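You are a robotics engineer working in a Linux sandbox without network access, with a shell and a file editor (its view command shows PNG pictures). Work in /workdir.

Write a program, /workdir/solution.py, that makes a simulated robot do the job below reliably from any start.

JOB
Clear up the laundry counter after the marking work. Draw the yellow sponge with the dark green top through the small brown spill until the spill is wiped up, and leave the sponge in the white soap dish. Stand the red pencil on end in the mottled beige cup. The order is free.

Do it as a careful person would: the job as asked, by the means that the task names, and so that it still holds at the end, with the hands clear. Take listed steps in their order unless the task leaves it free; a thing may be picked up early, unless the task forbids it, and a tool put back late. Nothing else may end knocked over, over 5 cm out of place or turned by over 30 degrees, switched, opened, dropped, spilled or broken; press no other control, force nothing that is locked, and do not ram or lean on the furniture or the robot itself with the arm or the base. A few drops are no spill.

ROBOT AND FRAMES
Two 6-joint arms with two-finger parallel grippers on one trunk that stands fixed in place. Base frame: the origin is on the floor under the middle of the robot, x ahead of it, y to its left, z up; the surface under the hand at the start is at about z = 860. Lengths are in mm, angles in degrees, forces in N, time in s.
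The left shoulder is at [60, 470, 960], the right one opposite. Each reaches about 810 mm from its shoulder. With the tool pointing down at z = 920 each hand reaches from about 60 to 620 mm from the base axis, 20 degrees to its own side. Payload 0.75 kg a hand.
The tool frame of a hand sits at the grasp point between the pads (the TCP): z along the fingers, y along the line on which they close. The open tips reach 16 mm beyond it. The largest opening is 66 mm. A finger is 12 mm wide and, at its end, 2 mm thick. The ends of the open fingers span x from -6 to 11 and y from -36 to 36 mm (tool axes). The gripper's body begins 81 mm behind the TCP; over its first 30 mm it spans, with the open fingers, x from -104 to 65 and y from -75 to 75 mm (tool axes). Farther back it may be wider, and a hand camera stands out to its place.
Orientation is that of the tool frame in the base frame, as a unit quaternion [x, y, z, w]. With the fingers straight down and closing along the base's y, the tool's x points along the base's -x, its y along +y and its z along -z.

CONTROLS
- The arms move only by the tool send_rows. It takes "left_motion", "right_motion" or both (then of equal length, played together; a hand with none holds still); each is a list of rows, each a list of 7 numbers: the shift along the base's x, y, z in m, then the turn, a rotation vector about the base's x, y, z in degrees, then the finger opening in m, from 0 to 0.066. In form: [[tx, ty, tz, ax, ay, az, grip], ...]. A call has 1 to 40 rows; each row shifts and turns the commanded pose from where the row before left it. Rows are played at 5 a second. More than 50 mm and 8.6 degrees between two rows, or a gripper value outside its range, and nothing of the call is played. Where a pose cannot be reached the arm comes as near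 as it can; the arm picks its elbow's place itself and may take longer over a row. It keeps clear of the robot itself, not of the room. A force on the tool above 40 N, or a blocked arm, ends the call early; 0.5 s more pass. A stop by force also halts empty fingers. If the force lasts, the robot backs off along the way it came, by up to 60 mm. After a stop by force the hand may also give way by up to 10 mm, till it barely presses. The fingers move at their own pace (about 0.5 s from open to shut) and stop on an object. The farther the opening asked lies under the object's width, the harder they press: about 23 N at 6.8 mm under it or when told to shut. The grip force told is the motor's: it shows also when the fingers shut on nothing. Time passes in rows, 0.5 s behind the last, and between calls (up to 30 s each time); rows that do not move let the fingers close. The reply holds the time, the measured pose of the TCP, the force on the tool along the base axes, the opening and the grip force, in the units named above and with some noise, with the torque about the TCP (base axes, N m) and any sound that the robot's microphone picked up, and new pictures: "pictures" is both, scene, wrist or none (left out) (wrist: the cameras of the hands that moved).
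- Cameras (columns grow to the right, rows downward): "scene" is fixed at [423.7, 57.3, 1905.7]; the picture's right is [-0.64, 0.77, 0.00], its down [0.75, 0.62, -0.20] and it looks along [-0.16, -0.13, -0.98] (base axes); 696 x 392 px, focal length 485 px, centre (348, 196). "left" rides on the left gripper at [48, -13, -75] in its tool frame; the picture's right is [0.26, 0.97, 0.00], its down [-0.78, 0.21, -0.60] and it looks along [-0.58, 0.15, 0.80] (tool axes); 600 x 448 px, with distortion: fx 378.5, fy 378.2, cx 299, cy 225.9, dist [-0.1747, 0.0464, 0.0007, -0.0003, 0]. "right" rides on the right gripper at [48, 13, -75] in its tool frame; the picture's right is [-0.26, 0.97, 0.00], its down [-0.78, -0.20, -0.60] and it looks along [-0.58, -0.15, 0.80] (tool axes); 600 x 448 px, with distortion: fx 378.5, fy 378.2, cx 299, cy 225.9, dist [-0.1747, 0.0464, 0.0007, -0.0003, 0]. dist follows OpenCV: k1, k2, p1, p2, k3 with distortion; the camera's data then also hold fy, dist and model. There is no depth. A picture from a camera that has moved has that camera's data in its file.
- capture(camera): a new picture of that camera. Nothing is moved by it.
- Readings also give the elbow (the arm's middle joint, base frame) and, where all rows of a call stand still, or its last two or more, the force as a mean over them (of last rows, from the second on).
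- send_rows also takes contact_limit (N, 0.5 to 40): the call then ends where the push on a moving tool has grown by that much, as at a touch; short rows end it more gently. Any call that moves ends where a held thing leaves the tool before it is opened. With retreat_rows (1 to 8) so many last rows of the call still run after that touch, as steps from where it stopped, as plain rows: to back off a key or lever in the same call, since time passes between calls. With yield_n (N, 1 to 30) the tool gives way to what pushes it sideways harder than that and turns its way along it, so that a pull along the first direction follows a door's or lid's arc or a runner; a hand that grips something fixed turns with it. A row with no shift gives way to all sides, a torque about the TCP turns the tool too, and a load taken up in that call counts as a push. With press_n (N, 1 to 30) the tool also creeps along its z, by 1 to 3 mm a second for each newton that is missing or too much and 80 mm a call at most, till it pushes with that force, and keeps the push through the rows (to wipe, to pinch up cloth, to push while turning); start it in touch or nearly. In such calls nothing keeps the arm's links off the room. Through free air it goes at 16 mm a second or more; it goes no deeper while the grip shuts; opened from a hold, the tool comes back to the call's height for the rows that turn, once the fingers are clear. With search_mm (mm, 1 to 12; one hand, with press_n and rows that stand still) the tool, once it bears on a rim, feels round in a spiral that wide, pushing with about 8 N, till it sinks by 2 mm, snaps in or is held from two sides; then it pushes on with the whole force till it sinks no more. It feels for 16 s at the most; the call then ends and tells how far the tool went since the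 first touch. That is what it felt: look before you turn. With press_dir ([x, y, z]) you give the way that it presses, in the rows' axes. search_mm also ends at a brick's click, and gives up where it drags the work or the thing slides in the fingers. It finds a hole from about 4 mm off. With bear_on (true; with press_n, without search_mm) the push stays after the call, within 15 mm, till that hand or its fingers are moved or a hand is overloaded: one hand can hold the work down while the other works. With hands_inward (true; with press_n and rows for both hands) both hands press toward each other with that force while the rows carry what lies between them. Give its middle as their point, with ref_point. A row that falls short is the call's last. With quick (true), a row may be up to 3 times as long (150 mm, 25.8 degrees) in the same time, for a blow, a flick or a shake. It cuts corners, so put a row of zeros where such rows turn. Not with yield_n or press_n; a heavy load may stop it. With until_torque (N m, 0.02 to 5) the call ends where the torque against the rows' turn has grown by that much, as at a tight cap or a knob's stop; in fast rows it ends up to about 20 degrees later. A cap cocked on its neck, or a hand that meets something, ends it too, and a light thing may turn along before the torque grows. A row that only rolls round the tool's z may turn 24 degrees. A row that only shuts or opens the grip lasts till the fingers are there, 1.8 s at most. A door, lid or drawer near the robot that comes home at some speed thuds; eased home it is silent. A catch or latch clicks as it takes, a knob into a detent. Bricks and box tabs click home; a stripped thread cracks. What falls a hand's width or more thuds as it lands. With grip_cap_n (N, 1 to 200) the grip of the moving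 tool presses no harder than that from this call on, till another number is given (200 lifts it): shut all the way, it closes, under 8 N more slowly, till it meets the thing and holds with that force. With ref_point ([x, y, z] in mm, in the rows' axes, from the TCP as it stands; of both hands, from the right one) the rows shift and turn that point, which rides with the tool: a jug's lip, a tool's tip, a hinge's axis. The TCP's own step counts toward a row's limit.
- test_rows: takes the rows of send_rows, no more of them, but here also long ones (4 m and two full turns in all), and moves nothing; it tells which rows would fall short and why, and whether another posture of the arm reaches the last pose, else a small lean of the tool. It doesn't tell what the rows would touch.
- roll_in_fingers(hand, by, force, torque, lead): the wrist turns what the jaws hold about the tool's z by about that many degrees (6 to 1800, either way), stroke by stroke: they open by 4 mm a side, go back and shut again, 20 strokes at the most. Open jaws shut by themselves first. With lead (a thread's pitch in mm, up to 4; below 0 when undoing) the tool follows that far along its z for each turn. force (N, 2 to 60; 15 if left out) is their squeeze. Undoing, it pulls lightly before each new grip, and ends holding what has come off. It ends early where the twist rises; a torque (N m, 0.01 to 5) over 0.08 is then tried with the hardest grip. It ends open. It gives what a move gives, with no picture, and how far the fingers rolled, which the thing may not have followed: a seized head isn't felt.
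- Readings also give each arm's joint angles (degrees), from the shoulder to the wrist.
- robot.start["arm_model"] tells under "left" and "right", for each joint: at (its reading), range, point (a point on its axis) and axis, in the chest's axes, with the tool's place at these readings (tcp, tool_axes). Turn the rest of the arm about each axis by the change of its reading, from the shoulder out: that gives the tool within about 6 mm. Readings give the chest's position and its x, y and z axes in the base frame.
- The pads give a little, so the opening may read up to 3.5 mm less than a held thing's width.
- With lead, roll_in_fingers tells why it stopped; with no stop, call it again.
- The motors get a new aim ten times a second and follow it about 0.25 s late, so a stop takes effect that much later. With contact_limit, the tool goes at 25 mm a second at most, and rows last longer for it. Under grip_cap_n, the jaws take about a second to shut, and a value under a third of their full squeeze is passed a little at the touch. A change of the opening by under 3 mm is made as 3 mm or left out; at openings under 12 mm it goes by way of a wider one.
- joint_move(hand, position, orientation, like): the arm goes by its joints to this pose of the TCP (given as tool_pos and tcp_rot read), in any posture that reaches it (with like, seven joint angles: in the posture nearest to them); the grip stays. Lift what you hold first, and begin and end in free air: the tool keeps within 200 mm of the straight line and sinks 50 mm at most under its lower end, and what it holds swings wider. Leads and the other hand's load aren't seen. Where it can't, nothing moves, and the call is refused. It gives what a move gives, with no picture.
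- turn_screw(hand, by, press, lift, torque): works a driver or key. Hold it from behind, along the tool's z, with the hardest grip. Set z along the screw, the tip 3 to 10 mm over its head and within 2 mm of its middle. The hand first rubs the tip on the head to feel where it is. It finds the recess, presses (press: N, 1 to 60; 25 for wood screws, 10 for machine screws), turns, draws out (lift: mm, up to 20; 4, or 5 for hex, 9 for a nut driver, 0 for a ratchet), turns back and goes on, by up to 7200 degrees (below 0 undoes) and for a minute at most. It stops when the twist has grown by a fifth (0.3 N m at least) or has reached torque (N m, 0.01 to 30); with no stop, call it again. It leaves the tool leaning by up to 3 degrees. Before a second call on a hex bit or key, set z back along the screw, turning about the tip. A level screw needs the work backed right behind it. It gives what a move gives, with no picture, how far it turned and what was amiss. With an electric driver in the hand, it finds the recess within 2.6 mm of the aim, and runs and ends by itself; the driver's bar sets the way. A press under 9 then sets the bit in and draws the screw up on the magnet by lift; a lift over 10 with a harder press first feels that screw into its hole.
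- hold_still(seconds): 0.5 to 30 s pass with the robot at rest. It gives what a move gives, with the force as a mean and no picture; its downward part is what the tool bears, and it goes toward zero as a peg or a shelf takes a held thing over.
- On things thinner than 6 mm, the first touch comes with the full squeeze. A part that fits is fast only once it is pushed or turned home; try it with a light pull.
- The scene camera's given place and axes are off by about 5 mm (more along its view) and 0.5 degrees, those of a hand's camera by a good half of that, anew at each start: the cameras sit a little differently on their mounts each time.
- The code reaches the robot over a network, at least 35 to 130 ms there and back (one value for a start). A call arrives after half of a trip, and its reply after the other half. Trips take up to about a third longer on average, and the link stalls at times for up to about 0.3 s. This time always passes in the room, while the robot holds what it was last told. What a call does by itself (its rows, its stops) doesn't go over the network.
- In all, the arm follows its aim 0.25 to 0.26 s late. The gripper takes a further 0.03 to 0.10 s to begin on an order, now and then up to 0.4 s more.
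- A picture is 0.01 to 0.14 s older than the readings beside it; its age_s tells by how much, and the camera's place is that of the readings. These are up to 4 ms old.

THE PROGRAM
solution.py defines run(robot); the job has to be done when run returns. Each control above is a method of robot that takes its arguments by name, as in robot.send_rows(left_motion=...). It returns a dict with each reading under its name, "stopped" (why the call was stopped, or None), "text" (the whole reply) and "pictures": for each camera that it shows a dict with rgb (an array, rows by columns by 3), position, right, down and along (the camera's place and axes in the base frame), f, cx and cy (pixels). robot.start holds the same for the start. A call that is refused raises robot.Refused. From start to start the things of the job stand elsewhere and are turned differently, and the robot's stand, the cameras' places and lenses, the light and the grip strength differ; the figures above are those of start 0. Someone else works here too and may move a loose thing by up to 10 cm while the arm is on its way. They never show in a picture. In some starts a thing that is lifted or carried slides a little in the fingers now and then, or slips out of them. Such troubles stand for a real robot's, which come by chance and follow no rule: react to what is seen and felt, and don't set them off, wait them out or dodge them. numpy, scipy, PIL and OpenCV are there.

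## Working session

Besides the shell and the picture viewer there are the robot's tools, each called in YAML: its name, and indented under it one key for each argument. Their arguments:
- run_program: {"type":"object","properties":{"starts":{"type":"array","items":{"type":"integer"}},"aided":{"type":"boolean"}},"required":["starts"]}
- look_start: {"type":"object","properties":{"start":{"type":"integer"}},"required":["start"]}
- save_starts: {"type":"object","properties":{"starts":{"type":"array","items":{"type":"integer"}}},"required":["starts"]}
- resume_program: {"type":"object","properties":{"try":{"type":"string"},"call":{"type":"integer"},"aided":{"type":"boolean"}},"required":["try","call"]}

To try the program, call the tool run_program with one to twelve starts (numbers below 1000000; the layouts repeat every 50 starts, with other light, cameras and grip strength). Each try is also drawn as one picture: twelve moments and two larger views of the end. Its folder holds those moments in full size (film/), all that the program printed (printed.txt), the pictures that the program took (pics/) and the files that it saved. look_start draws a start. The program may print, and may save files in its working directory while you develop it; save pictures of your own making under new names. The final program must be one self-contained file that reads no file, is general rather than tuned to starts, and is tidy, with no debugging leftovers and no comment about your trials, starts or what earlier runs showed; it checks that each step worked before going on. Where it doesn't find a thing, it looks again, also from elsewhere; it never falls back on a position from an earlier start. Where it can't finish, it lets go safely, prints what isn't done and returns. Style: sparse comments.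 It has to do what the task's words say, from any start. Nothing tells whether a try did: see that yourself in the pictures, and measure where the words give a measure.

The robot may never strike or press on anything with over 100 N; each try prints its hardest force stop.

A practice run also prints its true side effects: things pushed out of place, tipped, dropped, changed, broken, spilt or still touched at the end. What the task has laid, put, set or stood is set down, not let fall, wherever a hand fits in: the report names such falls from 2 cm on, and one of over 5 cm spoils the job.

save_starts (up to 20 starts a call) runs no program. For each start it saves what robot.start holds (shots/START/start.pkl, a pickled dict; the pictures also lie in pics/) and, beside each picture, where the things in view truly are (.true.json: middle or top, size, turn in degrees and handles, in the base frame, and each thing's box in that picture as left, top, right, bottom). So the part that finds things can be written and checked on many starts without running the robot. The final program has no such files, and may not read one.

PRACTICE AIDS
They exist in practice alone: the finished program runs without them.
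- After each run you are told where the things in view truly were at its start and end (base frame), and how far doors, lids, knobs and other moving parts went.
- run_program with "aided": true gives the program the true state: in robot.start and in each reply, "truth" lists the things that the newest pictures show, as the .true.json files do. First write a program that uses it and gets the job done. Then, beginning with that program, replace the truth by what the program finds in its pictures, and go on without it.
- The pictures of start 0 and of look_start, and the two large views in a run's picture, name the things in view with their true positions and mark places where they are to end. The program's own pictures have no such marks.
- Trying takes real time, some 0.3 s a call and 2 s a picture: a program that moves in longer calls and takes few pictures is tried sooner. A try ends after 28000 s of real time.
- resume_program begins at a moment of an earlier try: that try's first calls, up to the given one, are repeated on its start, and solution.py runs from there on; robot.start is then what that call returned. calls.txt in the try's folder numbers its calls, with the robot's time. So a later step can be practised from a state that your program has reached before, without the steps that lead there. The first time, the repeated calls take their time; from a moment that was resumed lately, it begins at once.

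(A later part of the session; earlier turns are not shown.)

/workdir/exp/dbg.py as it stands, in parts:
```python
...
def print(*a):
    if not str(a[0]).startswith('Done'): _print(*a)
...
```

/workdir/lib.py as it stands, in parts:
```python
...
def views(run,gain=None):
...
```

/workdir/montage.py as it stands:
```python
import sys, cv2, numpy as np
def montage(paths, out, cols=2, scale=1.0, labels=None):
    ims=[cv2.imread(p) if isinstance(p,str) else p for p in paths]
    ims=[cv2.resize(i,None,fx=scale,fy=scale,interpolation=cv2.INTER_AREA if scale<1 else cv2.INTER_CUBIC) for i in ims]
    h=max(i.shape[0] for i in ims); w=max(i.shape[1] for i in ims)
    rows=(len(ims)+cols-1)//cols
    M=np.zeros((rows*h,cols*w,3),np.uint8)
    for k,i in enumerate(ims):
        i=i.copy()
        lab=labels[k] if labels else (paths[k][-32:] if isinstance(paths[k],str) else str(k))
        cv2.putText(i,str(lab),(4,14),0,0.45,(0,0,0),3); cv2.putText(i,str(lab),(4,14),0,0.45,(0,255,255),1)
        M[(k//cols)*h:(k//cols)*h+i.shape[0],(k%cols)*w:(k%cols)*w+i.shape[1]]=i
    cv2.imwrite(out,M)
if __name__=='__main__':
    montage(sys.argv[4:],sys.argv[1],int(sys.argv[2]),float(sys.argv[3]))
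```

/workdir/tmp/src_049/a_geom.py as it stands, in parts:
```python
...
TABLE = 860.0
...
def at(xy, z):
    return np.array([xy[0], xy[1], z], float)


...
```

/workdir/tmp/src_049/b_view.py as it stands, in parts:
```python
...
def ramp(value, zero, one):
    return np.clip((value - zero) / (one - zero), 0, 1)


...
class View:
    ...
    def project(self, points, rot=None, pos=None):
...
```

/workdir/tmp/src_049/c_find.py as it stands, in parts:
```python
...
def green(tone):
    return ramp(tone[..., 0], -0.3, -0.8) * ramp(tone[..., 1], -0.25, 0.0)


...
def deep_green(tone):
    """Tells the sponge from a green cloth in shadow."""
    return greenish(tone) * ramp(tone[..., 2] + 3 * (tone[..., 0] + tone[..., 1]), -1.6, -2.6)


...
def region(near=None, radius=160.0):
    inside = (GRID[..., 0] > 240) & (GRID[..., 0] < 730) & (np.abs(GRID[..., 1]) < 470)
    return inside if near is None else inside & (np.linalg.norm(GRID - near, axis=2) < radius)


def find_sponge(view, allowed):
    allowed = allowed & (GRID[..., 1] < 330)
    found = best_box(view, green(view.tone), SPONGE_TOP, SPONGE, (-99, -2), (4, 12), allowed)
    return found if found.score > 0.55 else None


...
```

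```bash
cd /workdir && cat src/g_sponge.py
```

```text
DISH_FLOOR, DISH_INSIDE = TABLE + 4, np.array([51.0, 36.0])
SPONGE_HEIGHT = SPONGE_TOP - TABLE
SPONGE_BODY = block((-48, 48), (-33, 33), (-SPONGE_HEIGHT, 0))
SPONGE_CORNERS = np.array([[48.0, 33, 0], [-48, 33, 0], [-48, -33, 0], [48, -33, 0]])
PUSH, DRAG = 12.0, 3.0  # how far the first finger pushes the sponge aside, and how far that draws it back
FIRM, LIGHT = (16.0, 44.0), (13.0, 52.0)  # how far the fingertips go under the sponge's top, and their opening
DRAW, SWIVEL = 32.0, 14.0  # how far the dish may be slid and turned
PITCHES = {48: 10.0, 40: 1.0, 32: 0.0, 24: 2.0}  # with their costs: from 48 the camera sees the held sponge edge-on


def grip_on(pitch, depth):
    """The middle of the sponge's top and its axes, in the tool's frame."""
    rot = attitude(0, pitch)
    return FINGERTIP + rot.T @ [0, 0, depth], rot.T


def turned_from(usual, yaw):
    """What it costs to turn the hand from a heading at which it has looked: its errors turn with it."""
    return 0.0 if usual is None else 0.2 * abs(wrap(yaw - usual))


def pitch_costs(depth, plan):
    return {pitch: min(plan(grip_on(pitch, depth))[0], 300) + cost for pitch, cost in PITCHES.items()}


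class Sponge:
    """Takes, carries and sets down the sponge with the right hand."""

    def __init__(self, counter):
        self.counter, self.hand = counter, counter.right
        self.held = self.gripped = self.taken_from = self.level = None

    def accept(self, name, seen):
        """Note a thing as the hand has seen it, and with it the hand's own level."""
        top = SOLIDS[name][1]
        if not seen or abs(seen.centre[2] - top) > 28 or np.linalg.norm(seen.tilt) > 24:
            raise Trouble(f"the {name} is not where it was")
        self.counter.things[name] = self.hand.adopt(seen, top)
        return self.counter.things[name]

    def glance(self, name, yaw):
        (shape, top), thing = SOLIDS[name], self.counter.find(name)
        points = outline_of(thing, shape, (top, top - 12))
        view = self.counter.vantage(self.hand, points, at(thing.xy, TABLE + 115), attitude(yaw, 12), 50)
        return self.accept(name, (fit_sponge if name == "sponge" else fit_dish)(view, thing))

    def sight(self, name, pose, rise):
        """Look from afar, then from just over the pose in which the hand will work, for its errors change with it.

        Returns the thing, and the first sight of it with the hand's pose and level."""
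        hand, (close, leeway) = self.hand, (close_sponge, 50) if name == "sponge" else (close_dish, 25)
        yaw = yaw_pitch(pose(self.counter.find(name), None)[1])[0]
        thing = self.glance(name, yaw)
        overview = thing, (hand.pos, hand.rot), (hand.tilt, hand.lift)
        for _ in range(4):
            expected = at(thing.xy, SOLIDS[name][1])
            self.counter.travel(hand, *self.post(*hand.above(*pose(thing, yaw), rise)))
            seen = close(hand.look(), expected, turn([0, 0, thing.yaw]))
            thing = self.accept(name, seen)
            if np.linalg.norm(thing.xy - overview[0].xy) > leeway:
                break
            if np.linalg.norm(seen.centre - expected) < 8 and np.linalg.norm(seen.tilt) < 5:
                return thing, overview
        raise Trouble(f"the {name} is not where it was")

    def post(self, pos, rot):
        """A hand that points far forward steps back to see what lies under its fingers."""
        yaw, pitch = yaw_pitch(rot)
        for back in np.arange(2 * (pitch - 40), 0, -8):
            pose = pos - back * toward(yaw), rot
            if self.hand.reaches(*pose) and self.counter.gap(hull(*pose, OPEN), ("sponge", "dish")) > 15:
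                return pose
        return pos, rot

    def entry(self, sponge, yaw, pitch, side, depth, lean):
        """The fingers open no wider than the sponge: one goes down first and pushes it, then the other follows."""
        lower = OPEN / 2 * np.radians(lean)
        stages = [(9, -14, 18), (9, 9, 18), (4, 9, 18), (0, 9, 18), (-4, 9, 18)]
        stages += list(np.linspace(stages[-1], (-PUSH, 12 + lower, lean), 9)[1:])
        stages += [(-PUSH, deeper + lower, lean) for deeper in np.arange(depth, 12, -4)[::-1]]
        poses = []
        for out, deep, roll in stages:
            rot = turn(-side * roll * toward(yaw)) @ attitude(yaw, pitch)
            place = at(sponge.xy, SPONGE_TOP - deep) + side * (OPEN / 2 + out) * toward(yaw + 90)
            poses.append((place - rot @ (FINGERTIP + [0, side * OPEN / 2, 0]), rot))
        return poses

    def entry_cost(self, sponge, poses):
        poses = [poses[k] for k in (0, 1, 4, -1)]
        bend = min(self.hand.bend(*pose, extra=18) for pose in poses)
        if bend <= LEAST_BEND:
            return np.inf
        pos, rot = poses[-1]
        yaw, pushed = yaw_pitch(rot)[0], pos + rot @ FINGERTIP
        body = at(pushed, SPONGE_TOP) + SPONGE_BODY @ turn([0, 0, yaw]).T
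        gap = min(self.counter.gap(np.vstack([hull(*pose, OPEN), body]), ("sponge",)) for pose in poses)
        stretch = max(self.hand.stretch(*pose) for pose in poses)
        return (2 * max(0, 20 - gap) + 0.5 * max(0, self.counter.front + 50 - pushed[0]) + 2 * max(0, stretch - 565)
                + max(0, 28 - bend) + 0.1 * abs(wrap(yaw - self.hand.outward(sponge.xy))))

    def best_entry(self, sponge, depth, costs, usual=None):
        for lean in (0, 7, 13):
            options = [(costs[pitch] + turned_from(usual, yaw), self.entry(sponge, yaw, pitch, side, depth, lean))
                       for pitch in PITCHES for yaw in (sponge.yaw, sponge.yaw + 180) for side in (1, -1)]
            cost, poses = min(((cost + self.entry_cost(sponge, poses), poses) for cost, poses in options), key=first)
            if np.isfinite(cost):
                return poses
        raise Trouble("the sponge is out of reach")

    def take(self, depth, squeeze, costs, level=None):
        """Pick the sponge up; costs tells for each pitch of the fingers how badly it suits the work to come."""
        hand = self.hand
        if self.held:
            raise Trouble("the sponge is still in the hand")
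        sponge = self.sight("sponge", lambda guess, yaw: self.best_entry(guess, depth, costs, yaw)[-1], depth + 22)[0]
        poses = self.best_entry(sponge, depth, costs, yaw_pitch(hand.rot)[0])
        self.counter.travel(hand, *poses[0], ("sponge",))
        hand.settle(*poses[0], tolerance=2)
        hand.go(*poses[1], step=10)
        hand.settle(*poses[1], tolerance=2)
        hand.play(poses[2:])
        hand.settle(*poses[-1], tries=2)
        hand.set_grip(squeeze, 3)
        top, (yaw, pitch) = at(poses[-1][0] + poses[-1][1] @ FINGERTIP, SPONGE_TOP), yaw_pitch(hand.rot)
        self.gripped = (top - DRAG * toward(yaw) - hand.pos) @ hand.rot * [1, 0, 1], attitude(0, pitch).T
        self.hold(*self.gripped)
        self.taken_from, self.level = Thing(top, yaw), level or (hand.tilt, hand.lift)
        self.counter.things["sponge"] = None
        hand.go(*hand.above(hand.pos, hand.rot, 28))
        self.measure()
        return sponge

    def hold(self, centre, rot):
        self.held = centre, rot
        self.hand.load = [centre + SPONGE_BODY @ rot.T]

    def measure(self):
        """Check that the sponge is still held, and note how it sits."""
        hand, view = self.hand, self.look()
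        seen = fit_held(view, *self.placed(self.gripped))
        if seen:
            self.hold((seen.centre - hand.pos) @ hand.rot, hand.rot.T @ seen.rot)

    def look(self):
        view = self.hand.look()
        if not self.hand.holds:
            raise Trouble("the sponge left the fingers")
        return view

    def placed(self, held):
        return self.hand.pos + self.hand.rot @ held[0], self.hand.rot @ held[1]

    def sole_at(self, held, xy, z, yaw, most):
        """The lean, and the pose that puts the held sponge's lowest edge at height z; or None."""
        rot = turn([0, 0, yaw]) @ held[1].T
        found = self.hand.lean_to_reach(at(xy, z + SPONGE_HEIGHT) - rot @ held[0], rot, at(xy, z), most)
        if not found:
            return None
        lean, (pos, rot) = found
        lowest = (pos + (held[0] + SPONGE_BODY @ held[1].T) @ rot.T)[:, 2].min()
        pos = pos + (z - lowest) * UP
        return (lean, (pos, rot)) if (pos + BODY @ rot.T)[:, 2].min() > TABLE + 12 else None

    def let_go(self):
        """Open and rise; the sponge fills the whole opening, so see that it stays behind."""
        hand, held, (centre, spin) = self.hand, self.held, self.placed(self.held)
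        pos, rot = hand.pos, hand.rot
        self.held, hand.load = None, []
        hand.set_grip(OPEN, 3)
        for deeper in (0, 3, 0):
            hand.play(hand.line([hand.above(pos, rot, rise) for rise in (20, 48)], 5))
            if stays_behind(hand.look(), centre, spin):
                self.counter.things["sponge"] = Thing(centre, heading(spin[:, 0]))
                return
            hand.go(pos - deeper * UP, rot, step=8)
        hand.set_grip(LIGHT[1], 3)
        self.hold(*held)
        raise Trouble("the sponge clings to the fingers")

    def resting_pose(self):
        """The pose for setting the sponge on bare wood within easy reach, near where it lay."""
        counter, hand, place, spots, options = self.counter, self.hand, self.taken_from, [], []
        for shift in itertools.product(range(-140, 141, 20), repeat=2):
            for yaw in (place.yaw, hand.outward(place.xy + shift)):
                spot = Thing(place.xy + shift, yaw)
                points = outline_of(spot, SPONGE, [TABLE])
                gap = min(counter.gap(points), counter.covered[cells_of(points)].min())
                if counter.spill is not None:
                    gap = min(gap, box_distance(spot.local(counter.spill), SPONGE).min())
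                spots.append((0.1 * np.hypot(*shift) + 0.04 * abs(wrap(yaw - place.yaw)) + max(0, 25 - gap), spot))
        for cost, spot in sorted(spots, key=first)[:40]:
            found = self.sole_at(self.held, spot.xy, TABLE, spot.yaw, 12)
            if found:
                lean, pose = found
                gap = counter.gap(hull(*pose, OPEN))
                options.append((cost + 2 * lean + 2 * max(0, 20 - gap) + 0.3 * max(0, hand.stretch(*pose) - 530), pose))
        if not options:
            raise Trouble("the sponge cannot be set down")
        return min(options, key=first)[1]

    def put_back(self):
        hand = self.hand
        hand.tilt, hand.lift = self.level
        pose = self.resting_pose()
        self.counter.travel(hand, *hand.above(*pose, 28))
        hand.go(*pose, step=8)
        hand.settle(*pose, tolerance=2.5, tries=2)
        self.let_go()

    def topple(self):
        """Where the sponge has rolled onto its side, push it back onto its foam."""
        counter = self.counter
        upended = not (counter.things["sponge"] or self.held) and find_upended(counter.view, counter.area)
        if upended:
            spot, way = at(upended.xy, TABLE + 50), toward(upended.yaw)
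            if (spot + 50 * way)[0] < counter.front + 20:
                raise Trouble("the sponge stands on its side at the counter's edge")
            counter.poke(self.hand, spot - 32 * way, way, 56, self.hand.outward(spot))
            counter.survey()

    def recover(self):
        if self.held and self.hand.holds:
            self.put_back()
        else:
            self.held, self.hand.load = None, []
            self.hand.set_grip(OPEN)
            self.counter.withdraw(self.hand)
            self.hand.tilt, self.hand.lift = np.eye(3), 0.0


class SpongeChore:
    def __init__(self, sponge):
        self.sponge, self.counter, self.hand = sponge, sponge.counter, sponge.hand

    def recover(self):
        self.sponge.recover()

    give_up = recover


class Wiping(SpongeChore):
    task = "wiping up the spill"
    press, wet = 11.0, None

    def done(self):
        counter = self.counter
        if counter.spill is not None:
            self.wet = residue(counter.view, counter.spill)
            return not len(self.wet)
        counter.spill = find_spill(counter.view, counter.area)
        if counter.spill is None:
            counter.spill = counter.search(find_spill)
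        if counter.spill is None:
            raise Trouble("the spill is nowhere to be seen")
        self.wet = counter.spill
        return False

    def strokes(self, spill, held, aside=0.0):
        """The cost, and the poses at both ends of a stroke across the spill with the sponge flat on the counter."""
        best, hand = (np.inf, None), self.hand
        body = [held[0] + SPONGE_BODY @ held[1].T]
        for swing in (0, 15, -15, 30, -30, 45, -45):
            yaw = hand.outward(spill.mean(0)) + swing
            local = Thing(spill.mean(0), yaw).local(spill)
            low, high = local.min(0), local.max(0)
            middle = at(spill.mean(0), TABLE) + toward(yaw) * ((low[0] + high[0]) / 2 + aside)
            cost, ends = 0.1 * abs(swing), []
            for side, edge in ((-1, low[1]), (1, high[1])):
                choices = []
                for beyond in (36, 25, 12, 0, -12):
                    spot = middle + toward(yaw + 90) * (edge + side * beyond)
                    found = self.sponge.sole_at(held, spot, TABLE, yaw, 16)
                    if found:
                        gap = self.counter.gap(hull(*found[1], FIRM[1], body), ("sponge",))
                        price = 0.012 * (36 - beyond) ** 2 + 2 * max(0, 14 - gap) + 2 * found[0]
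                        choices.append((price + 0.2 * max(0, hand.stretch(*found[1]) - 555), found[1]))
                price, pose = min(choices, key=first, default=(np.inf, None))
                cost, ends = cost + price, ends + [pose]
            best = min(best, (cost, ends), key=first)
        if best[1] is None and aside > -25:
            cost, ends = self.strokes(spill, held, aside - 10)
            return cost + 60, ends
        return best

    def pressed(self, pos, rot):
        """The aim under a pose that presses the sponge on; one that leans has to be pushed flat first."""
        hollow = (pos + rot @ self.sponge.held[0])[2] - SPONGE_TOP
        return pos - (self.press + 1.5 * hollow) * UP, rot

    def run(self):
        sponge, hand, spill = self.sponge, self.hand, self.wet
        sponge.topple()
        listed = self.counter.find("sponge")
        seen = sponge.take(*FIRM, pitch_costs(FIRM[0], lambda held: self.strokes(spill, held)))
        if np.linalg.norm(seen.xy - listed.xy) < 25:
            spill = spill + seen.xy - listed.xy
        for aside in (-7, 7):
            ends = self.strokes(spill, sponge.held, aside)[1]
            if not ends:
                raise Trouble("the spill is out of reach")
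            start, end = ends
            self.counter.travel(hand, *hand.above(*start, 25))
            hand.settle(*hand.above(*start, 10), tolerance=2.5, tries=3)
            low = [self.pressed(*pose) for pose in (start, end, start)]
            if hand.play(hand.line(low + [hand.above(*start, 28)], 12)):
                hand.go(*hand.above(hand.pos, hand.rot, 30))
                self.press -= 4
            sponge.measure()
        self.press = min(self.press + 6, 24)
        sponge.put_back()


class Stowing(SpongeChore):
    task = "leaving the sponge in the soap dish"
    seated, draws, glare = False, 0, 250.0  # glare: how much change in the picture is put down to the light
    dish = level = yaw = None

    def done(self):
        sponge = self.counter.things["sponge"]
        self.seated = self.seated and bool(sponge) and rim_share(self.counter.view, sponge) > 0.35
        return self.seated

    def pose(self, dish, held, usual=None):
        """The cost and the pose for setting the held sponge into the dish, with a heading near usual if given."""
        best = (np.inf, None)
        for yaw in (dish.yaw, dish.yaw + 180):
            found = self.sponge.sole_at(held, dish.xy, DISH_FLOOR + 2, yaw, 32)
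            if found:
                lean, (pos, rot) = found
                pos = pos - 0.1 * lean * toward(self.hand.outward(dish.xy))
                gap = self.counter.gap(hull(pos, rot, OPEN), ("sponge", "dish"))
                cost = lean + 2 * max(0, 20 - gap) + 0.03 * abs(wrap(yaw - self.hand.outward(dish.xy)))
                best = min(best, (cost + turned_from(usual, yaw), (pos, rot)), key=first)
        return best

    def reachable(self, *arguments):
        pose = self.pose(*arguments)[1]
        if not pose:
            raise Trouble("the dish is out of reach")
        return pose

    def uncover(self):
        """Take the sponge off a dish that it has missed."""
        things, sponge = self.counter.things, self.sponge
        dish = things["dish"] or self.dish
        if box_distance(dish.local(outline_of(self.counter.find("sponge"), SPONGE, [TABLE])), DISH).min() < 6:
            things["dish"] = dish
            sponge.take(*FIRM, PITCHES, self.level)
            sponge.put_back()
            self.counter.survey()

    def too_far(self, dish):
        return not any(self.sponge.sole_at(grip_on(pitch, LIGHT[0]), dish.xy, DISH_FLOOR + 2, dish.yaw + half, 20)
                       for pitch in PITCHES for half in (0, 180))

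    def astride(self, dish, pitch):
        """The pose with a fingertip on either side of the wall at the dish's near end."""
        out = self.hand.outward(dish.xy)
        rot = attitude(out + wrap(dish.yaw + 90 - out, 180), pitch)
        wall = at(dish.xy, DISH_FLOOR) - (DISH[0] - 2) * toward(out + wrap(dish.yaw - out, 180))
        return wall - 12 * toward(yaw_pitch(rot)[0]) - rot @ FINGERTIP, rot

    def draw_near(self):
        """Slide and turn the dish toward the arm, but keep it close to where it first stood."""
        hand, counter, listed = self.hand, self.counter, self.counter.find("dish")
        origin, out = counter.origins.get("dish", listed), hand.outward(listed.xy)
        away = listed.xy - DRAW * toward(out)[:2] - origin.xy
        goal = Thing(origin.xy + away * DRAW / max(DRAW, np.linalg.norm(away)),
                     origin.yaw - np.clip(wrap(origin.yaw - out, 180), -SWIVEL, SWIVEL))
        pitches = [pitch for pitch in (32, 40, 48, 54)
                   if hand.bend(*self.astride(listed, pitch), extra=pitch - 36) > LEAST_BEND]
        if not pitches or counter.gap(outline_of(goal, DISH, [DISH_TOP]), ("dish", "sponge")) < 0:
            return
        dish = self.sponge.glance("dish", yaw_pitch(self.astride(listed, 0)[1])[0])
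        (pos, rot), spin = self.astride(dish, pitches[0]), turn([0, 0, wrap(goal.yaw - dish.yaw, 180)])
        end = at(dish.xy + goal.xy - listed.xy, 0) + spin @ (pos - at(dish.xy, 0))
        hand.grip = PINCH
        counter.travel(hand, *hand.above(pos, rot, 35))
        hand.touch_down(pos, rot)
        hand.set_grip(0, 3)
        if 2 < hand.width < 8:
            hand.go(at(end, hand.pos[2] - 10), spin @ rot, step=6)
        hand.set_grip(PINCH, 3)
        hand.go(*hand.above(hand.pos, hand.rot, 45), step=10)

    def run(self):
        sponge, hand = self.sponge, self.hand
        sponge.topple()
        if self.dish:
            self.uncover()
        if self.draws < 2 and self.too_far(self.counter.find("dish")):
            self.draws += 1
            self.draw_near()
            self.counter.survey()
        depth = LIGHT[0]
        costs = pitch_costs(depth, lambda held: self.pose(self.counter.find("dish"), held))
        pitch = yaw_pitch(sponge.best_entry(self.counter.find("sponge"), depth, costs)[-1][1])[1]
        dish, overview = sponge.sight("dish", lambda guess, yaw: self.reachable(guess, grip_on(pitch, depth), yaw), 22)
        self.dish, self.level, self.yaw = dish, (hand.tilt, hand.lift), yaw_pitch(hand.rot)[0]
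        costs = pitch_costs(depth, lambda held: self.pose(dish, held, self.yaw))
        sponge.take(*LIGHT, {other: cost + 1.5 * abs(other - pitch) for other, cost in costs.items()})
        hand.tilt, hand.lift = self.level
        self.counter.travel(hand, *hand.above(*self.reachable(dish, sponge.held, self.yaw), 30))
        sponge.measure()
        self.confirm(dish)
        self.land(*self.reachable(dish, sponge.held, self.yaw))
        sponge.let_go()
        self.seat(*overview)
        self.seated = True

    def confirm(self, dish):
        """The held sponge hides the dish from the hand's camera, so see from above that it is still there."""
        if change_about(dish, self.counter.view, self.counter.picture()) > self.glare:
            self.glare *= 5
            self.counter.survey()
            raise Trouble("the dish is not where it was")

    def land(self, pos, rot):
        """Lower the sponge; where the rim pushes it up in the fingers, lift it and move away from that side."""
        sponge, hand = self.sponge, self.hand
        for tries in range(5):
            hand.settle(*hand.above(pos, rot, 15), tolerance=1.2)
            free, (centre, spin) = sponge.look(), sponge.placed(sponge.held)
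            hand.go(pos, rot, step=5)
            hand.settle(pos, rot, tries=2)
            rise, side = pushed_up(free, sponge.look(), centre, spin)
            if rise < 3 + tries or not side.any():
                return
            hand.go(*hand.above(pos, rot, 15), step=8)
            pos = pos - at(4 * spin @ side, 0)
        raise Trouble("the sponge does not go into the dish")

    def seat(self, dish, post, level):
        """From where the empty dish was seen, see that the sponge lies flat in it; push it off the rim if not."""
        hand = self.hand
        for tries in range(6):
            hand.tilt, hand.lift = level
            self.counter.travel(hand, *post)
            view = hand.look()
            seen = fit_sponge(view, dish, SPONGE_TOP + 8, 10.0)
            if not seen or np.linalg.norm(seen.xy - dish.xy) > 40 or rim_share(view, dish) < 0.27:
                break
            tops = seen.centre + SPONGE_CORNERS @ seen.rot.T
            self.counter.things["sponge"], seen.raised = seen, tops[:, 2].max() - SPONGE_TOP
            if seen.raised < DISH_FLOOR - TABLE + 6.5:
                return
            hand.tilt, hand.lift = self.level
            self.nudge(tops - SPONGE_HEIGHT * seen.rot[:, 2] + at(self.dish.xy - dish.xy, 0), 8 + 2 * tries)
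        raise Trouble("the sponge does not lie in the dish")

    def nudge(self, corners, beyond):
        dish, sides = self.dish, []
        for k in range(4):
            out = toward(dish.yaw + 90 * k)
            pair = corners[np.argsort(corners @ out)[2:]]
            over = (pair - at(dish.xy, 0)) @ out - DISH_INSIDE[k % 2]
            sides.append(((pair[:, 2] + 0.6 * np.clip(over, -4, 12)).mean(), k, out, pair, over))
        _, _, out, pair, over = max(sides)
        spot = pair.mean(0) + np.clip((over[0] - over[1]) / 12, -0.3, 0.3) * (pair[0] - pair[1])
        self.counter.poke(self.hand, at(spot, DISH_TOP + 9), -out, max(over.max(), 0) + beyond, self.yaw)
```

```bash
cd /workdir && cat src/f_counter.py src/w_run.py; cat lib.py
```

```text
FINDERS = {"sponge": find_sponge, "dish": find_dish, "pencil": find_pencil, "cup": find_cup}
SOLIDS = {"sponge": (SPONGE, SPONGE_TOP), "dish": (DISH, DISH_TOP), "cup": ((CUP_RADIUS,) * 3, CUP_TOP),
          "pencil": ((PENCIL_HALF, PENCIL_RADIUS, 0.0), TABLE + 2 * PENCIL_RADIUS)}
CLUTTER_TOP = TABLE + 130
LOOKOUTS = [(-10, 340, 4), (-10, 200, 4), (-10, 50, 4), (90, 30, 12), (90, 160, 12), (90, 290, 12),
            (190, 290, 16), (190, 170, 16), (170, 60, 18)]  # beyond the counter's edge, to the side, and pitch


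def distance_from(mask):
    """Signed distance in mm."""
    if not mask.any():
        return np.full(mask.shape, 999.0)
    return CELL * (ndimage.distance_transform_edt(~mask) - ndimage.distance_transform_edt(mask))


class Counter:
    """What lies where, and how the hands get about between it."""

    def __init__(self, robot):
        self.robot, readings = robot, dict(robot.start)
        self.left, self.right = (Hand(robot, side, readings) for side in ("left", "right"))
        self.cast = View(robot.start["pictures"]["scene"]).colour_cast()
        self.things, self.origins, self.view, self.spill = {}, {}, None, None
        self.glimpsed = np.zeros((3, *GRID.shape[:2]), bool)  # the ground as the hands saw it
        self.clutter = self.walls = self.covered = distance_from(self.glimpsed[0])
        self.front = CORNER[0]

    @property
    def area(self):
        return region() & (GRID[..., 0] > self.front - 4)

    def home(self, hand):
        """Out of the scene camera's way; over the counter with a load."""
        x, z = (self.front + 110, 1030) if hand.load else (hand.shoulder[0] + 170, 1130)
        return np.array([x, hand.shoulder[1], z]), attitude(0)

    def get_ready(self):
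        glimpses = []
        for hand in (self.left, self.right):
            views, (pos, rot) = [hand.look()], self.home(hand)
            for stop in ((hand.pos + pos) / 2 + [40, 0, 0], pos):
                hand.go(stop, rot)
                views.append(hand.look())
            hand.calibrate(views)
            glimpses += views
        self.survey()
        self.origins = {name: copy.copy(thing) for name, thing in self.things.items() if thing}
        self.glimpsed = np.any([self.ground(view, 25) for view in glimpses], 0)

    def picture(self):
        view = View(self.robot.capture(camera="scene")["pictures"]["scene"], self.cast)
        self.left.hide(view)
        self.right.hide(view)
        return view

    def survey(self):
        """Note the things of the job and all else that stands on the counter."""
        for hand in (self.right, self.left):
            if np.linalg.norm(hand.pos - self.home(hand)[0]) > 20:
                self.park(hand)
        self.view = self.picture()
        self.things = {name: finder(self.view, self.area) for name, finder in FINDERS.items()}
        if not self.left.load and not self.right.load:
            self.map_clutter(self.view)

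    def ground(self, view, margin):
        """Three maps: what a view shows, what of it is neither wood nor the job's, and what of that is not flat."""
        tone = view.tone
        wood, seen = from_above(view, wooden(tone), TABLE)
        flat = np.maximum(brown(tone), ramp(tone[..., 0], -0.2, -0.4) * ramp(tone[..., 1], -0.1, 0.1))
        other = seen - wood
        for name, thing in self.things.items():
            if thing:
                shape, top = SOLIDS[name]
                for z in (TABLE, top):
                    spots = view.pos[:2] + (GRID - view.pos[:2]) * (view.pos[2] - z) / (view.pos[2] - TABLE)
                    other[box_distance(thing.local(spots), shape) < margin] = 0
        return np.array([seen, other, other - from_above(view, flat, TABLE)[0]]) > 0.5

    def map_clutter(self, view):
        """At the back, what is unseen or runs off the map counts as a wall; all other things as lower."""
        maps = self.ground(view, 8)
        seen, covered, raised = np.where(maps[0], maps, self.glimpsed)
        self.front = GRID[np.argmax((maps[0] & ~covered)[:, np.abs(GRID[0, :, 1]) < 330].mean(1) > 0.55), 0, 0]
        raised = ndimage.binary_opening(raised & (GRID[..., 0] > self.front + 20), iterations=6)
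        back = GRID[..., 0] > self.front + 250
        unseen = ndimage.binary_opening(~seen, iterations=6) & back
        walls = ndimage.binary_propagation(unseen | raised & back & (np.abs(GRID[..., 1]) > 470),
                                           mask=(unseen | raised) & back)
        self.covered = distance_from(ndimage.binary_opening(covered | ~seen, iterations=3))
        self.clutter, self.walls = distance_from(raised), distance_from(walls)

    def search(self, finder):
        """Look once more from above, and then along the counter with the free hands."""
        found = finder(self.picture(), self.area)
        for hand in (self.right, self.left):
            if found is None and not hand.load:
                for ahead, aside, pitch in LOOKOUTS:
                    pos = np.array([self.front + ahead, np.copysign(aside, hand.shoulder[1]), 1060])
                    self.travel(hand, *hand.above(pos, attitude(0, pitch), 0))
                    found = finder(hand.look(), self.area)
                    if found is not None:
                        break
                self.park(hand)
        return found

    def find(self, name):
        self.things[name] = self.things[name] or self.search(FINDERS[name])
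        if not self.things[name]:
            raise Trouble(f"the {name} is nowhere to be seen")
        return self.things[name]

    def shift_all(self, shift):
        """Take up the scene camera's error, which is much the same all over the counter."""
        if np.linalg.norm(shift) < 25:
            for thing in filter(None, self.things.values()):
                thing.xy = thing.xy + shift

    def gap(self, points, skip=()):
        """The least distance of points from the things on the counter."""
        cells = cells_of(points)
        gaps = [self.walls[cells], np.maximum(self.clutter[cells], points[:, 2] - CLUTTER_TOP)]
        for name, thing in self.things.items():
            if thing and name not in skip:
                shape, top = SOLIDS[name]
                gaps.append(np.maximum(box_distance(thing.local(points), shape), points[:, 2] - top - thing.raised))
        return float(np.min(gaps))

    def travel(self, hand, pos, rot, skip=()):
        """Take a hand to a pose by the lowest way that is clear."""
        def room(pose):
            points = hull(*pose, hand.grip, hand.load)
            return min(self.gap(points, skip), points[:, 2].min() - TABLE)

        goal = hand.posture(pos, rot)
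        if goal is None:
            raise Trouble("a place is out of reach")
        if hull(hand.pos, hand.rot, hand.grip, hand.load)[:, 2].min() < TABLE + 10:
            hand.go(*hand.above(hand.pos, hand.rot, 30), step=10)
        enough, ways = min(25, room((hand.pos, hand.rot)) - 3, room((pos, rot)) - 3), []
        for rise in (0, 30, 60, 100, 150):
            z = min(hand.pos[2], pos[2]) + rise
            stops = [hand.lean_to_reach(at(end, z), spin, at(end, z))
                     for end, spin in ((hand.pos, hand.rot), (pos, rot)) if end[2] < z]
            way = hand.sweep([hand.posture(*stop[1]) for stop in stops if stop] + [goal])
            ways.append((min(map(room, way)), way))
            if ways[-1][0] >= enough:
                break
        if hand.play(max(ways, key=first)[1]):
            raise Trouble("the arm was stopped on its way")

    def park(self, hand):
        hand.grip = hand.grip if hand.load else OPEN
        self.travel(hand, *self.home(hand))

    def withdraw(self, hand):
        """Take an empty hand up from whatever it is near."""
        if hand.pos[2] < CUP_TOP + 50:
            hand.go(*hand.above(hand.pos, hand.rot, 45), step=10)
        hand.set_grip(OPEN)

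    def vantage(self, hand, points, pos, rot, margin):
        """Look from the nearest place behind or above a pose from which the hand's camera shows all points."""
        yaw, best = yaw_pitch(rot)[0], (np.inf, None)
        for rise in (0, 25, 50, 90):
            for back in range(5, 260, 15):
                found = hand.lean_to_reach(pos + rise * UP - back * toward(yaw), rot, points.mean(0))
                if found and hand.sees(points, *found[1], margin):
                    gap = min(self.gap(hull(*found[1], OPEN)), found[1][0][2] - pos[2] + 25)
                    cost = np.hypot(rise, back) + 3 * found[0] + 6 * max(0, 25 - gap)
                    best = min(best, (cost, found[1]), key=first)
                    break
        if best[1] is None:
            raise Trouble("there is no place to look from")
        self.travel(hand, *best[1])
        return hand.look()

    def poke(self, hand, spot, way, distance, yaw):
        """Push with the nearly shut fingertips against the sponge's side at spot, with a heading near yaw."""
        opening, best, skip = 14.0, (np.inf, None), ("sponge", "dish")
        for swing in range(-90, 91, 30):
            for pitch in (30, 10):
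                rot = attitude(yaw + swing, pitch)
                found = hand.lean_to_reach(spot + distance * way - TIP * rot[:, 2], rot, spot + distance * way, 32)
                if found:
                    rot = found[1][1]
                    points = fingers(opening) @ rot.T
                    points = points[points[:, 2] < points[:, 2].min() + 26]
                    tips = points[:8]
                    flare = (points @ way).max() - (tips @ way).max()
                    lead = tips.mean(0) + way * ((points @ way).max() - tips.mean(0) @ way)
                    pos = spot - at(lead, tips[:, 2].min())
                    gap = min(self.gap(hull(pos + k * way, rot, opening), skip) for k in (-8, distance))
                    cost = 2 * flare + np.ptp(tips[:, 2]) + 0.2 * found[0] + 2 * max(0, 15 - gap) + 0.06 * abs(swing)
                    best = min(best, (cost, (pos, rot)), key=first)
        if best[1] is None:
            raise Trouble("a place is out of reach")
        pos, rot = best[1]
        hand.grip = opening
        self.travel(hand, *hand.above(pos - 10 * way, rot, 60))
        hand.settle(*hand.above(pos - 10 * way, rot, 0), tolerance=2.5, tries=3)
        hand.go(*hand.above(pos + distance * way, rot, 0), step=4)
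        hand.play(hand.line([hand.above(pos - 6 * way, rot, rise) for rise in (3, 60)], 12))
        hand.set_grip(OPEN)


def attempt(step, *arguments):
    """The step's result, or None where it ran into trouble or a picture could not be made sense of."""
    try:
        return step(*arguments) or False
    except (Trouble, ArithmeticError, ValueError, cv2.error) as trouble:
        print(f"Trouble: {trouble}.")


def see_to(chore, tries=6):
    """Work at a chore till a fresh look at the counter shows it done; else put down what is held."""
    for left in range(tries, -1, -1):
        done = None if attempt(chore.counter.survey) is None else attempt(chore.done)
        if done:
            return True
        if left and done is not None and attempt(chore.run) is None:
            attempt(chore.recover)
    attempt(chore.give_up)
    attempt(chore.counter.survey)
    return False


def run(robot):
    counter = Counter(robot)
    attempt(counter.get_ready)
    sponge = Sponge(counter)
    stowing = Stowing(sponge)
    done = {chore.task: see_to(chore) for chore in (Wiping(sponge), stowing, Standing(counter))}
    done[stowing.task] = done[stowing.task] and see_to(stowing)
    for task in done:
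        print(f"{'Done' if done[task] else 'Not done'}: {task}.")
import glob,pickle,json,sys
exec(''.join(open(f).read() for f in sorted(glob.glob('/workdir/src/[a-w]_*.py'))))
from montage import montage
np.set_printoptions(precision=1,suppress=True,linewidth=200)
def loadpic(path):
    d=json.load(open(path.replace('.png','.json'))); d['rgb']=cv2.imread(path)[...,::-1].copy(); return d
def views(run,gain=None):
    out=[];casts={}
    for tag,d in pickle.load(open(sorted(glob.glob(f'/workdir/runs/{run}*/log.pkl'))[0],'rb')):
        v=View.__new__(View); v.__dict__.update(d); v.tag=tag; out.append(v); c=d.get('side','scene')
        if callable(gain): v.rgb=np.uint8(np.clip(gain(np.float32(v.rgb)),0,255))
        elif gain is not None: v.rgb=np.uint8(np.clip(v.rgb*np.float32(gain),0,255))
        if c not in casts: casts[c]=v.colour_cast()
        v.tone=tones(v.rgb,casts[c])
    return out
```

```bash
cd /workdir && cat src/a_geom.py src/d_hand.py
```

```text
"""Wipe the spill with the sponge, leave it in the soap dish, and stand the pencil in the cup."""
import copy
import itertools

import cv2
import numpy as np
from scipy import ndimage
from scipy.optimize import least_squares
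from scipy.spatial.transform import Rotation

TABLE = 860.0
UP = np.array([0.0, 0.0, 1.0])
DOWN = np.diag([-1.0, 1.0, -1.0])
OPEN = 66.0
TIP = 16.0


def first(option):
    return option[0]


def turn(vector):
    return Rotation.from_rotvec(np.asarray(vector, float), degrees=True).as_matrix()


def turn_of(matrix):
    return Rotation.from_matrix(matrix).as_rotvec(degrees=True)


def wrap(angle, period=360.0):
    return (angle + period / 2) % period - period / 2


def heading(vector):
    return float(np.degrees(np.arctan2(vector[1], vector[0])))


def toward(yaw):
    return np.array([np.cos(np.radians(yaw)), np.sin(np.radians(yaw)), 0.0])


def at(xy, z):
    return np.array([xy[0], xy[1], z], float)


def attitude(yaw, pitch=0.0):
    """Fingers down, the camera facing yaw; pitch swings the fingers toward yaw."""
    return turn([0, 0, yaw]) @ turn([0, -pitch, 0]) @ DOWN


def yaw_pitch(rot):
    yaw = heading(rot[:, 1]) - 90
    return yaw, float(np.degrees(np.arctan2(rot[:, 2] @ toward(yaw), -rot[2, 2])))


class Kinematics:
    def __init__(self, model, chest):
        self.used = [i for i, (low, high) in enumerate(model["range"]) if high > low]
        self.zero, self.limits, points, axes = (
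            np.array(model[key], float)[self.used] for key in ("at", "range", "point", "axis"))
        self.points = points + chest
        self.axes = axes / np.linalg.norm(axes, axis=1, keepdims=True)
        self.tcp = np.array(model["tcp"]) + chest
        self.rot = Rotation.from_matrix(np.array(model["tool_axes"]).T).as_matrix()

    def forward(self, joints):
        rot, shift, points, axes = np.eye(3), np.zeros(3), [], []
        steps = turn(self.axes * (joints - self.zero)[:, None])
        for point, axis, step in zip(self.points, self.axes, steps):
            points.append(rot @ point + shift)
            axes.append(rot @ axis)
            shift = shift + rot @ (point - step @ point)
            rot = rot @ step
        tcp, axes = rot @ self.tcp + shift, np.array(axes)
        jacobian = np.vstack([np.radians(np.cross(axes, tcp - np.array(points)).T), axes.T])
        return tcp, rot @ self.rot, jacobian

    def inverse(self, pos, rot, joints):
        """The joint angles for a pose, found from a nearby posture, or None."""
        joints = np.array(joints, float)
        for _ in range(25):
            tcp, now, jacobian = self.forward(joints)
            miss = np.r_[pos - tcp, turn_of(rot @ now.T)]
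            if np.abs(miss).max() < 0.02:
                return joints
            step = np.linalg.solve(jacobian.T @ jacobian + 1e-3 * np.eye(6), jacobian.T @ miss)
            joints += step * min(1.0, 20 / np.abs(step).max())
        return None

    def margin(self, joints):
        if joints is None:
            return -1.0
        return float(min((joints - self.limits[:, 0]).min(), (self.limits[:, 1] - joints).min()))


ARM, WRIST = 604.0, 200.0  # from the shoulder to the wrist, and from there to the grasp point
STRETCH = 575.0  # in a straighter arm the joints' friction alone may read as an overload
LEAST_BEND = 12.0
FINGERTIP = np.array([8.0, 0.0, TIP])
SOFTNESS = np.array([0.3, 0.4, 0.15, 1.5, 0.6, 0.0])  # degrees per N m, for each joint
FRICTION = np.array([[-0.4, -3.3, -2.1, -0.1, -0.3, 0], [0.4, 1.8, 1.6, 0.1, 0.3, 0]])  # N m
FRICTION_PER_MM = np.array([[0, -0.006, 0, 0, 0, 0], [0, 0.002, 0, 0, 0, 0]])


class Trouble(Exception):
    """A step did not go as planned."""


def finger_outline(view, rot, pos):
    """Points on the silhouette of the open fingertips in a hand's picture, and points just outside."""
    front, back, outer = np.array([[8.1, 33, TIP], [-1.6, 33, TIP], [8.1, 35.4, TIP]])
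    edges = ((outer + [5.9, 11.5, -28], outer), (front, back), (back, back + [-10.1, 2.8, -28]))
    steps = np.linspace(0.1, 0.9, 12)[:, None]
    points, outside = [], []
    for side in (1, -1):
        for start, end in edges:
            uv = view.project((start + (end - start) * steps) * [1, side, 1], rot, pos)
            along = (uv[-1] - uv[0]) / np.linalg.norm(uv[-1] - uv[0])
            points.append(uv)
            outside.append(uv + side * np.array([-along[1], along[0]]))
    return np.vstack(points), np.vstack(outside)


def block(xs, ys, zs):
    """Points that fill a box."""
    axes = [np.linspace(low, high, int((high - low) / 28) + 2) for low, high in (xs, ys, zs)]
    return np.stack(np.meshgrid(*axes), -1).reshape(-1, 3)


BODY = np.vstack([block((-28, 28), (-76, 76), (-108, -81)), block((38, 66), (-26, 26), (-98, -68)),
                  block((-120, -40), (-26, 26), (-140, -90)), block((-45, 45), (-45, 45), (-245, -130))])


def fingers(opening):
    sections = (((-2, 8), (0, 3), TIP), ((-7, 11), (0, 8), 2), ((-12, 14), (0, 14), -12), ((-28, 28), (0, 27), -42))
    return np.array([(x, side * (opening / 2 + y), z)
                     for xs, ys, z in sections for x in xs for y in ys for side in (1, -1)])


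def hull(pos, rot, opening, load=()):
    """Points all over the gripper and what it holds."""
    return pos + np.vstack([BODY, fingers(opening), *load]) @ rot.T


class Hand:
    def __init__(self, robot, side, readings):
        self.robot, self.side, self.readings = robot, side, readings
        self.kin = Kinematics(robot.start["arm_model"][side], np.array(robot.start["chest position"]))
        self.shoulder = self.kin.points[1]
        self.grip, self.load, self.most_stretch = OPEN, [], STRETCH
        self.tilt, self.lift = np.eye(3), 0.0  # how the hand truly lies against its readings
        self.lens = View(robot.start["pictures"][side])
        self.cast = self.lens.colour_cast()
        self.eye_rot, self.eye_pos = self.rot.T @ self.lens.rot, (self.lens.pos - self.pos) @ self.rot

    def read(self, name):
        return np.array(self.readings[f"{self.side}_{name}"], float)

    @property
    def pos(self):
        return self.read("tool_pos") + self.lift * UP

    @property
    def rot(self):
        return self.tilt @ Rotation.from_quat(self.read("tcp_rot")).as_matrix()

    def solve(self, pos, rot, joints):
        return self.kin.inverse(pos - self.lift * UP, self.tilt.T @ rot, joints)

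    @property
    def joints(self):
        rough = self.read("joint angles")[self.kin.used]
        fine = self.solve(self.pos, self.rot, rough)
        return rough if fine is None else fine

    @property
    def width(self):
        return float(self.read("gripper_width"))

    @property
    def holds(self):
        return self.read("gripper_force") > 1.5 and self.width > 3

    def outward(self, pos):
        return heading(np.asarray(pos)[:2] - self.shoulder[:2])

    def posture(self, pos, rot):
        """The joint angles for a pose with the elbow up and the wrist bent forward, or None."""
        wrist = pos - WRIST * rot[:, 2]
        span = wrist - self.shoulder
        if np.linalg.norm(span) > ARM - 7:
            return None
        slope = np.degrees(np.arctan2(np.hypot(*span[:2]), span[2]))
        bend = np.degrees(np.arccos(np.linalg.norm(span) / ARM))
        rest = attitude(self.outward(wrist), 180 - slope - bend).T @ rot
        sign = self.kin.axes[0, 2]
        return self.solve(pos, rot, [sign * self.outward(wrist), slope - bend - 11, 2 * bend + 11,
                                     sign * heading(rest[:, 2]), np.degrees(np.arccos(np.clip(rest[2, 2], -1, 1))),
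                                     sign * heading(rest[2] * [-1, 1, 0])])

    def stretch(self, pos, rot):
        return np.linalg.norm(pos - WRIST * rot[:, 2] - self.shoulder)

    def bend(self, pos, rot, extra=0.0):
        """The wrist's bend in a pose; zero where that is out of reach."""
        joints = self.posture(pos, rot) if self.stretch(pos, rot) <= self.most_stretch + extra else None
        return joints[4] if self.kin.margin(joints) > 2 else 0.0

    def reaches(self, pos, rot):
        return self.bend(pos, rot) > LEAST_BEND

    def lean_to_reach(self, pos, rot, pivot, most=40):
        """The least outward lean about pivot that brings a pose within reach, and that pose; or None."""
        for lean in range(0, most + 1, 4):
            swing = turn(-lean * toward(self.outward(pivot) + 90))
            pose = pivot + swing @ (pos - pivot), swing @ rot
            if self.reaches(*pose):
                return lean, pose
        return None

    def above(self, pos, rot, rise):
        for back in (0.0, 0.2, 0.5):
            place = pos + rise * (UP - back * toward(self.outward(pos)))
            found = self.lean_to_reach(place, rot, place)
            if found:
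                return found[1]
        raise Trouble("a place is out of reach")

    def sweep(self, postures):
        """Poses on the way through postures, with the joints turning evenly."""
        poses = []
        for start, end in zip([self.joints] + postures, postures):
            speeds = [self.kin.forward(joints)[2] @ (end - start) for joints in np.linspace(start, end, 5)]
            count = max(max(np.linalg.norm(s[:3]) / 30, np.linalg.norm(s[3:]) / 6, 1) for s in speeds)
            for joints in np.linspace(start, end, int(np.ceil(count)) + 1)[1:]:
                pos, rot, _ = self.kin.forward(joints)
                poses.append((pos + self.lift * UP, self.tilt @ rot))
        return poses

    def line(self, stops, step):
        """Poses on the straight way through stops."""
        poses = []
        for (pos, rot), (next_pos, next_rot) in zip([(self.pos, self.rot)] + stops, stops):
            spin = turn_of(next_rot @ rot.T)
            count = int(max(np.linalg.norm(next_pos - pos) / step, np.linalg.norm(spin) / 6)) + 1
            poses += [(pos + (next_pos - pos) * k, turn(spin * k) @ rot) for k in np.arange(1, count + 1) / count]
        return poses

    def strain(self):
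        """How far each joint trails its command, and how far it does so when sliding back or forth."""
        tcp, rot, jacobian = self.kin.forward(self.joints)
        force, lever = self.read("ft_force"), WRIST * rot[:, 2]
        torque = np.degrees(jacobian[:3]).T @ force + jacobian[3:].T @ (
            1000 * self.read("wrist_torque") - np.cross(lever, force))
        stretch = np.linalg.norm((tcp - lever - self.shoulder)[:2]) - 390
        return -torque / 1000 * SOFTNESS, *((FRICTION + stretch * FRICTION_PER_MM) * SOFTNESS)

    def rows_for(self, poses):
        """Rows through as many poses as one call takes, each joint led by its friction."""
        rows, joints, (lag, low, high) = [], self.joints, self.strain()
        pos, rot, _ = self.kin.forward(joints + lag)
        for count, pose in enumerate(poses, 1):
            last, joints = joints, self.solve(*pose, joints)
            if joints is None:
                raise Trouble("a pose is out of reach")
            step = joints - last
            edge = np.where(step > 0, np.maximum(lag, high), np.minimum(lag, low))
            lag = lag + (edge - lag) * np.minimum(np.abs(step) / 0.15, 1)
            next_pos, next_rot, _ = self.kin.forward(joints + lag)
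            shift, spin = next_pos - pos, turn_of(next_rot @ rot.T)
            parts = int(max(np.linalg.norm(shift) / 48, np.linalg.norm(spin) / 8.3)) + 1
            rows += [[*(shift / 1000 / parts), *(spin / parts), self.grip / 1000]] * parts
            pos, rot = next_pos, next_rot
            if len(rows) > 34:
                break
        return rows[:40], count

    def play(self, poses):
        """Move through poses; the reason for an early stop, or None."""
        for _ in range(12):
            rows, count = self.rows_for(poses)
            stopped = self.send(rows)
            if stopped and ("left the tool" not in stopped or self.load and not self.holds):
                return stopped
            if stopped:  # soft foam sets that stop off without leaving the fingers
                count = np.argmin([np.linalg.norm(pos - self.pos) + 3 * np.linalg.norm(turn_of(rot @ self.rot.T))
                                   for pos, rot in poses[:count]])
            poses = poses[count:]
            if not poses:
                return None
        return "the move did not come to its end"

    def send(self, rows, **options):
        try:
            reply = self.robot.send_rows(**{f"{self.side}_motion": np.array(rows, float).tolist()}, **options)
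        except self.robot.Refused as refusal:
            raise Trouble(f"a move was refused ({refusal})") from refusal
        self.readings.update(reply)
        if "passed its limit" in (reply["stopped"] or "") and self.stretch(self.pos, self.rot) > STRETCH - 20:
            self.most_stretch = max(self.most_stretch - 6, STRETCH - 24)
        return reply["stopped"]

    def rest(self, rows=1, rise=0.0, **options):
        self.send([[0, 0, rise / rows / 1000, 0, 0, 0, self.grip / 1000]] * rows, **options)

    def go(self, pos, rot=None, step=30.0):
        return self.play(self.line([(pos, self.rot if rot is None else rot)], step))

    def settle(self, pos, rot, tolerance=1.5, tries=6):
        """Work off what the joints' friction and sag leave of a move."""
        for _ in range(tries):
            if np.linalg.norm(pos - self.pos) < tolerance and np.linalg.norm(turn_of(rot @ self.rot.T)) < 1.5:
                break
            self.go(pos, rot)

    def touch_down(self, pos, rot):
        """Aim a little under a surface; the soft joints make a light touch of that."""
        self.settle(*self.above(pos, rot, 20), tolerance=2.5, tries=3)
        for beyond in (8, 14, 20, 26):
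            self.go(pos - beyond * UP, rot, step=6)
            short = self.pos[2] - pos[2] + beyond
            ease = short - (4.5 if self.read("ft_force")[2] > 20 else 8)
            if ease > 2:
                self.rest(rise=ease)
            if short > 4:
                return
        raise Trouble("the fingers did not touch down")

    def set_grip(self, opening, rows=2):
        self.grip = float(opening)
        self.rest(rows)

    def look(self):
        self.rest(pictures="wrist")
        eye = self.rot @ self.eye_rot, self.pos + self.rot @ self.eye_pos
        view = View(self.readings["pictures"][self.side], self.cast, *eye)
        view.free = self.past_fingers(self.width)
        return view

    def sees(self, points, pos, rot, margin):
        """Whether the camera would show all points from a pose, and nearly all past the open fingers."""
        uv = self.lens.project(points, rot @ self.eye_rot, pos + rot @ self.eye_pos)
        inside = (uv > margin).all() and (uv < np.array(self.lens.rgb.shape[1::-1]) - margin).all()
        return inside and sample(self.past_fingers(OPEN), uv[None]).mean() > 0.85

    def adopt(self, sighting, top):
        """Correct the hand's tilt and height by a thing known to lie level at top, and return that thing."""
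        fix = turn(-sighting.tilt)
        centre = self.pos + fix @ (sighting.centre - self.pos)
        self.tilt, self.lift = fix @ self.tilt, self.lift + top - centre[2]
        return Thing(centre, sighting.yaw)

    def past_fingers(self, opening):
        free = np.full(self.lens.rgb.shape[:2], 255, np.uint8)
        blade = [(8.1, 0, TIP), (-1.6, 0, TIP), (8.1, 2.4, TIP), (19, 24, -36), (19, 0, -36), (-21, 0, -36)]
        root = [(x, y, z) for x in (-28, 28) for y in (0, 27) for z in (-38, -50)]
        for side in (1, -1):
            for corners in (np.array(blade), np.array(root)):
                points = np.vstack([corners * k + corner * (1 - k) for corner in corners for k in (0.25, 0.5, 1)])
                uv = self.lens.project((points + [0, opening / 2, 0]) * [1, side, 1], self.eye_rot, self.eye_pos)
                cv2.fillConvexPoly(free, cv2.convexHull(np.int32(uv)), 0)
        return np.float32(cv2.erode(free, np.ones((9, 9))) > 0)

    def hide(self, view):
        """Mark what this arm covers in another camera's picture."""
        wrist, elbow = self.pos - WRIST * self.rot[:, 2], self.read("elbow")
        cube = block((-45, 45), (-45, 45), (-45, 45))
        parts = (hull(self.pos, self.rot, self.width, self.load), np.vstack([wrist + cube, elbow + cube]),
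                 np.vstack([elbow + cube, self.shoulder + cube]))
        for points in parts:
            cv2.fillConvexPoly(view.free, cv2.convexHull(np.int32(view.project(points))), 0)

    def calibrate(self, views):
        """Find where the camera sits from the open fingertips, the only dark thing common to all views."""
        view = views[0]
        dark = ramp(np.max([v.rgb.max(2) for v in views], 0).astype(np.float32), 170, 30)
        soft = cv2.GaussianBlur(dark, (0, 0), 2)

        def contrast(pos):
            uv, outside = finger_outline(view, self.eye_rot, pos)
            normals = 4 * (outside - uv)
            return (sample(soft, (uv - normals)[None]) - sample(soft, (uv + normals)[None])).mean()

        shifts = np.arange(-9, 9.1, 1.5)
        rough = max((self.eye_pos + self.eye_rot @ [a, b, 0] for a in shifts for b in shifts), key=contrast)
        x, share, _ = fit_outline(
            lambda x: finger_outline(view, self.eye_rot @ turn(x[3:]), rough + x[:3]), np.zeros(6),
            [4, 4, 4, 0.3, 0.3, 0.3], [(dark, reach) for reach in (10, 5, 3)], np.ones_like(dark))
        if share > 0.6:
            self.eye_pos, self.eye_rot = rough + x[:3], self.eye_rot @ turn(x[3:])
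```

```bash
cd /workdir && cat > tmp/up.py <<'EOF'
import sys; sys.path.insert(0,'/workdir')
from lib import *
vs=views('049_start100')
idx=[i for i,v in enumerate(vs) if v.__dict__.get('side','scene')=='scene']
print(idx[:10], len(idx))
v=vs[11]
uv=v.project(np.array([[0,0,0.]]))
s=vs[6]
sp=find_sponge(s,region()); print(sp.xy,sp.yaw)
c=np.int32(v.project(at(sp.xy,TABLE+40)))
crop=lambda im:cv2.resize(im[c[1]-50:c[1]+50,c[0]-50:c[0]+50],None,fx=5,fy=5,interpolation=cv2.INTER_NEAREST)
g=lambda a:np.uint8(np.dstack([a]*3)*255)
t=v.tone
y2=ramp(t[...,1],0.08,0.2)*ramp(t[...,0],0.0,-0.08)*(1-green(t))
out=np.hstack([crop(v.rgb[...,::-1]),crop(g(y2)),crop(g(deep_green(t)))])
cv2.imwrite('/workdir/tmp/up.png',out)
EOF
python tmp/up.py
```

```text
[6, 7, 11, 12, 31, 32, 51, 52, 71, 72] 31
[ 318. -262.] 18.0
```

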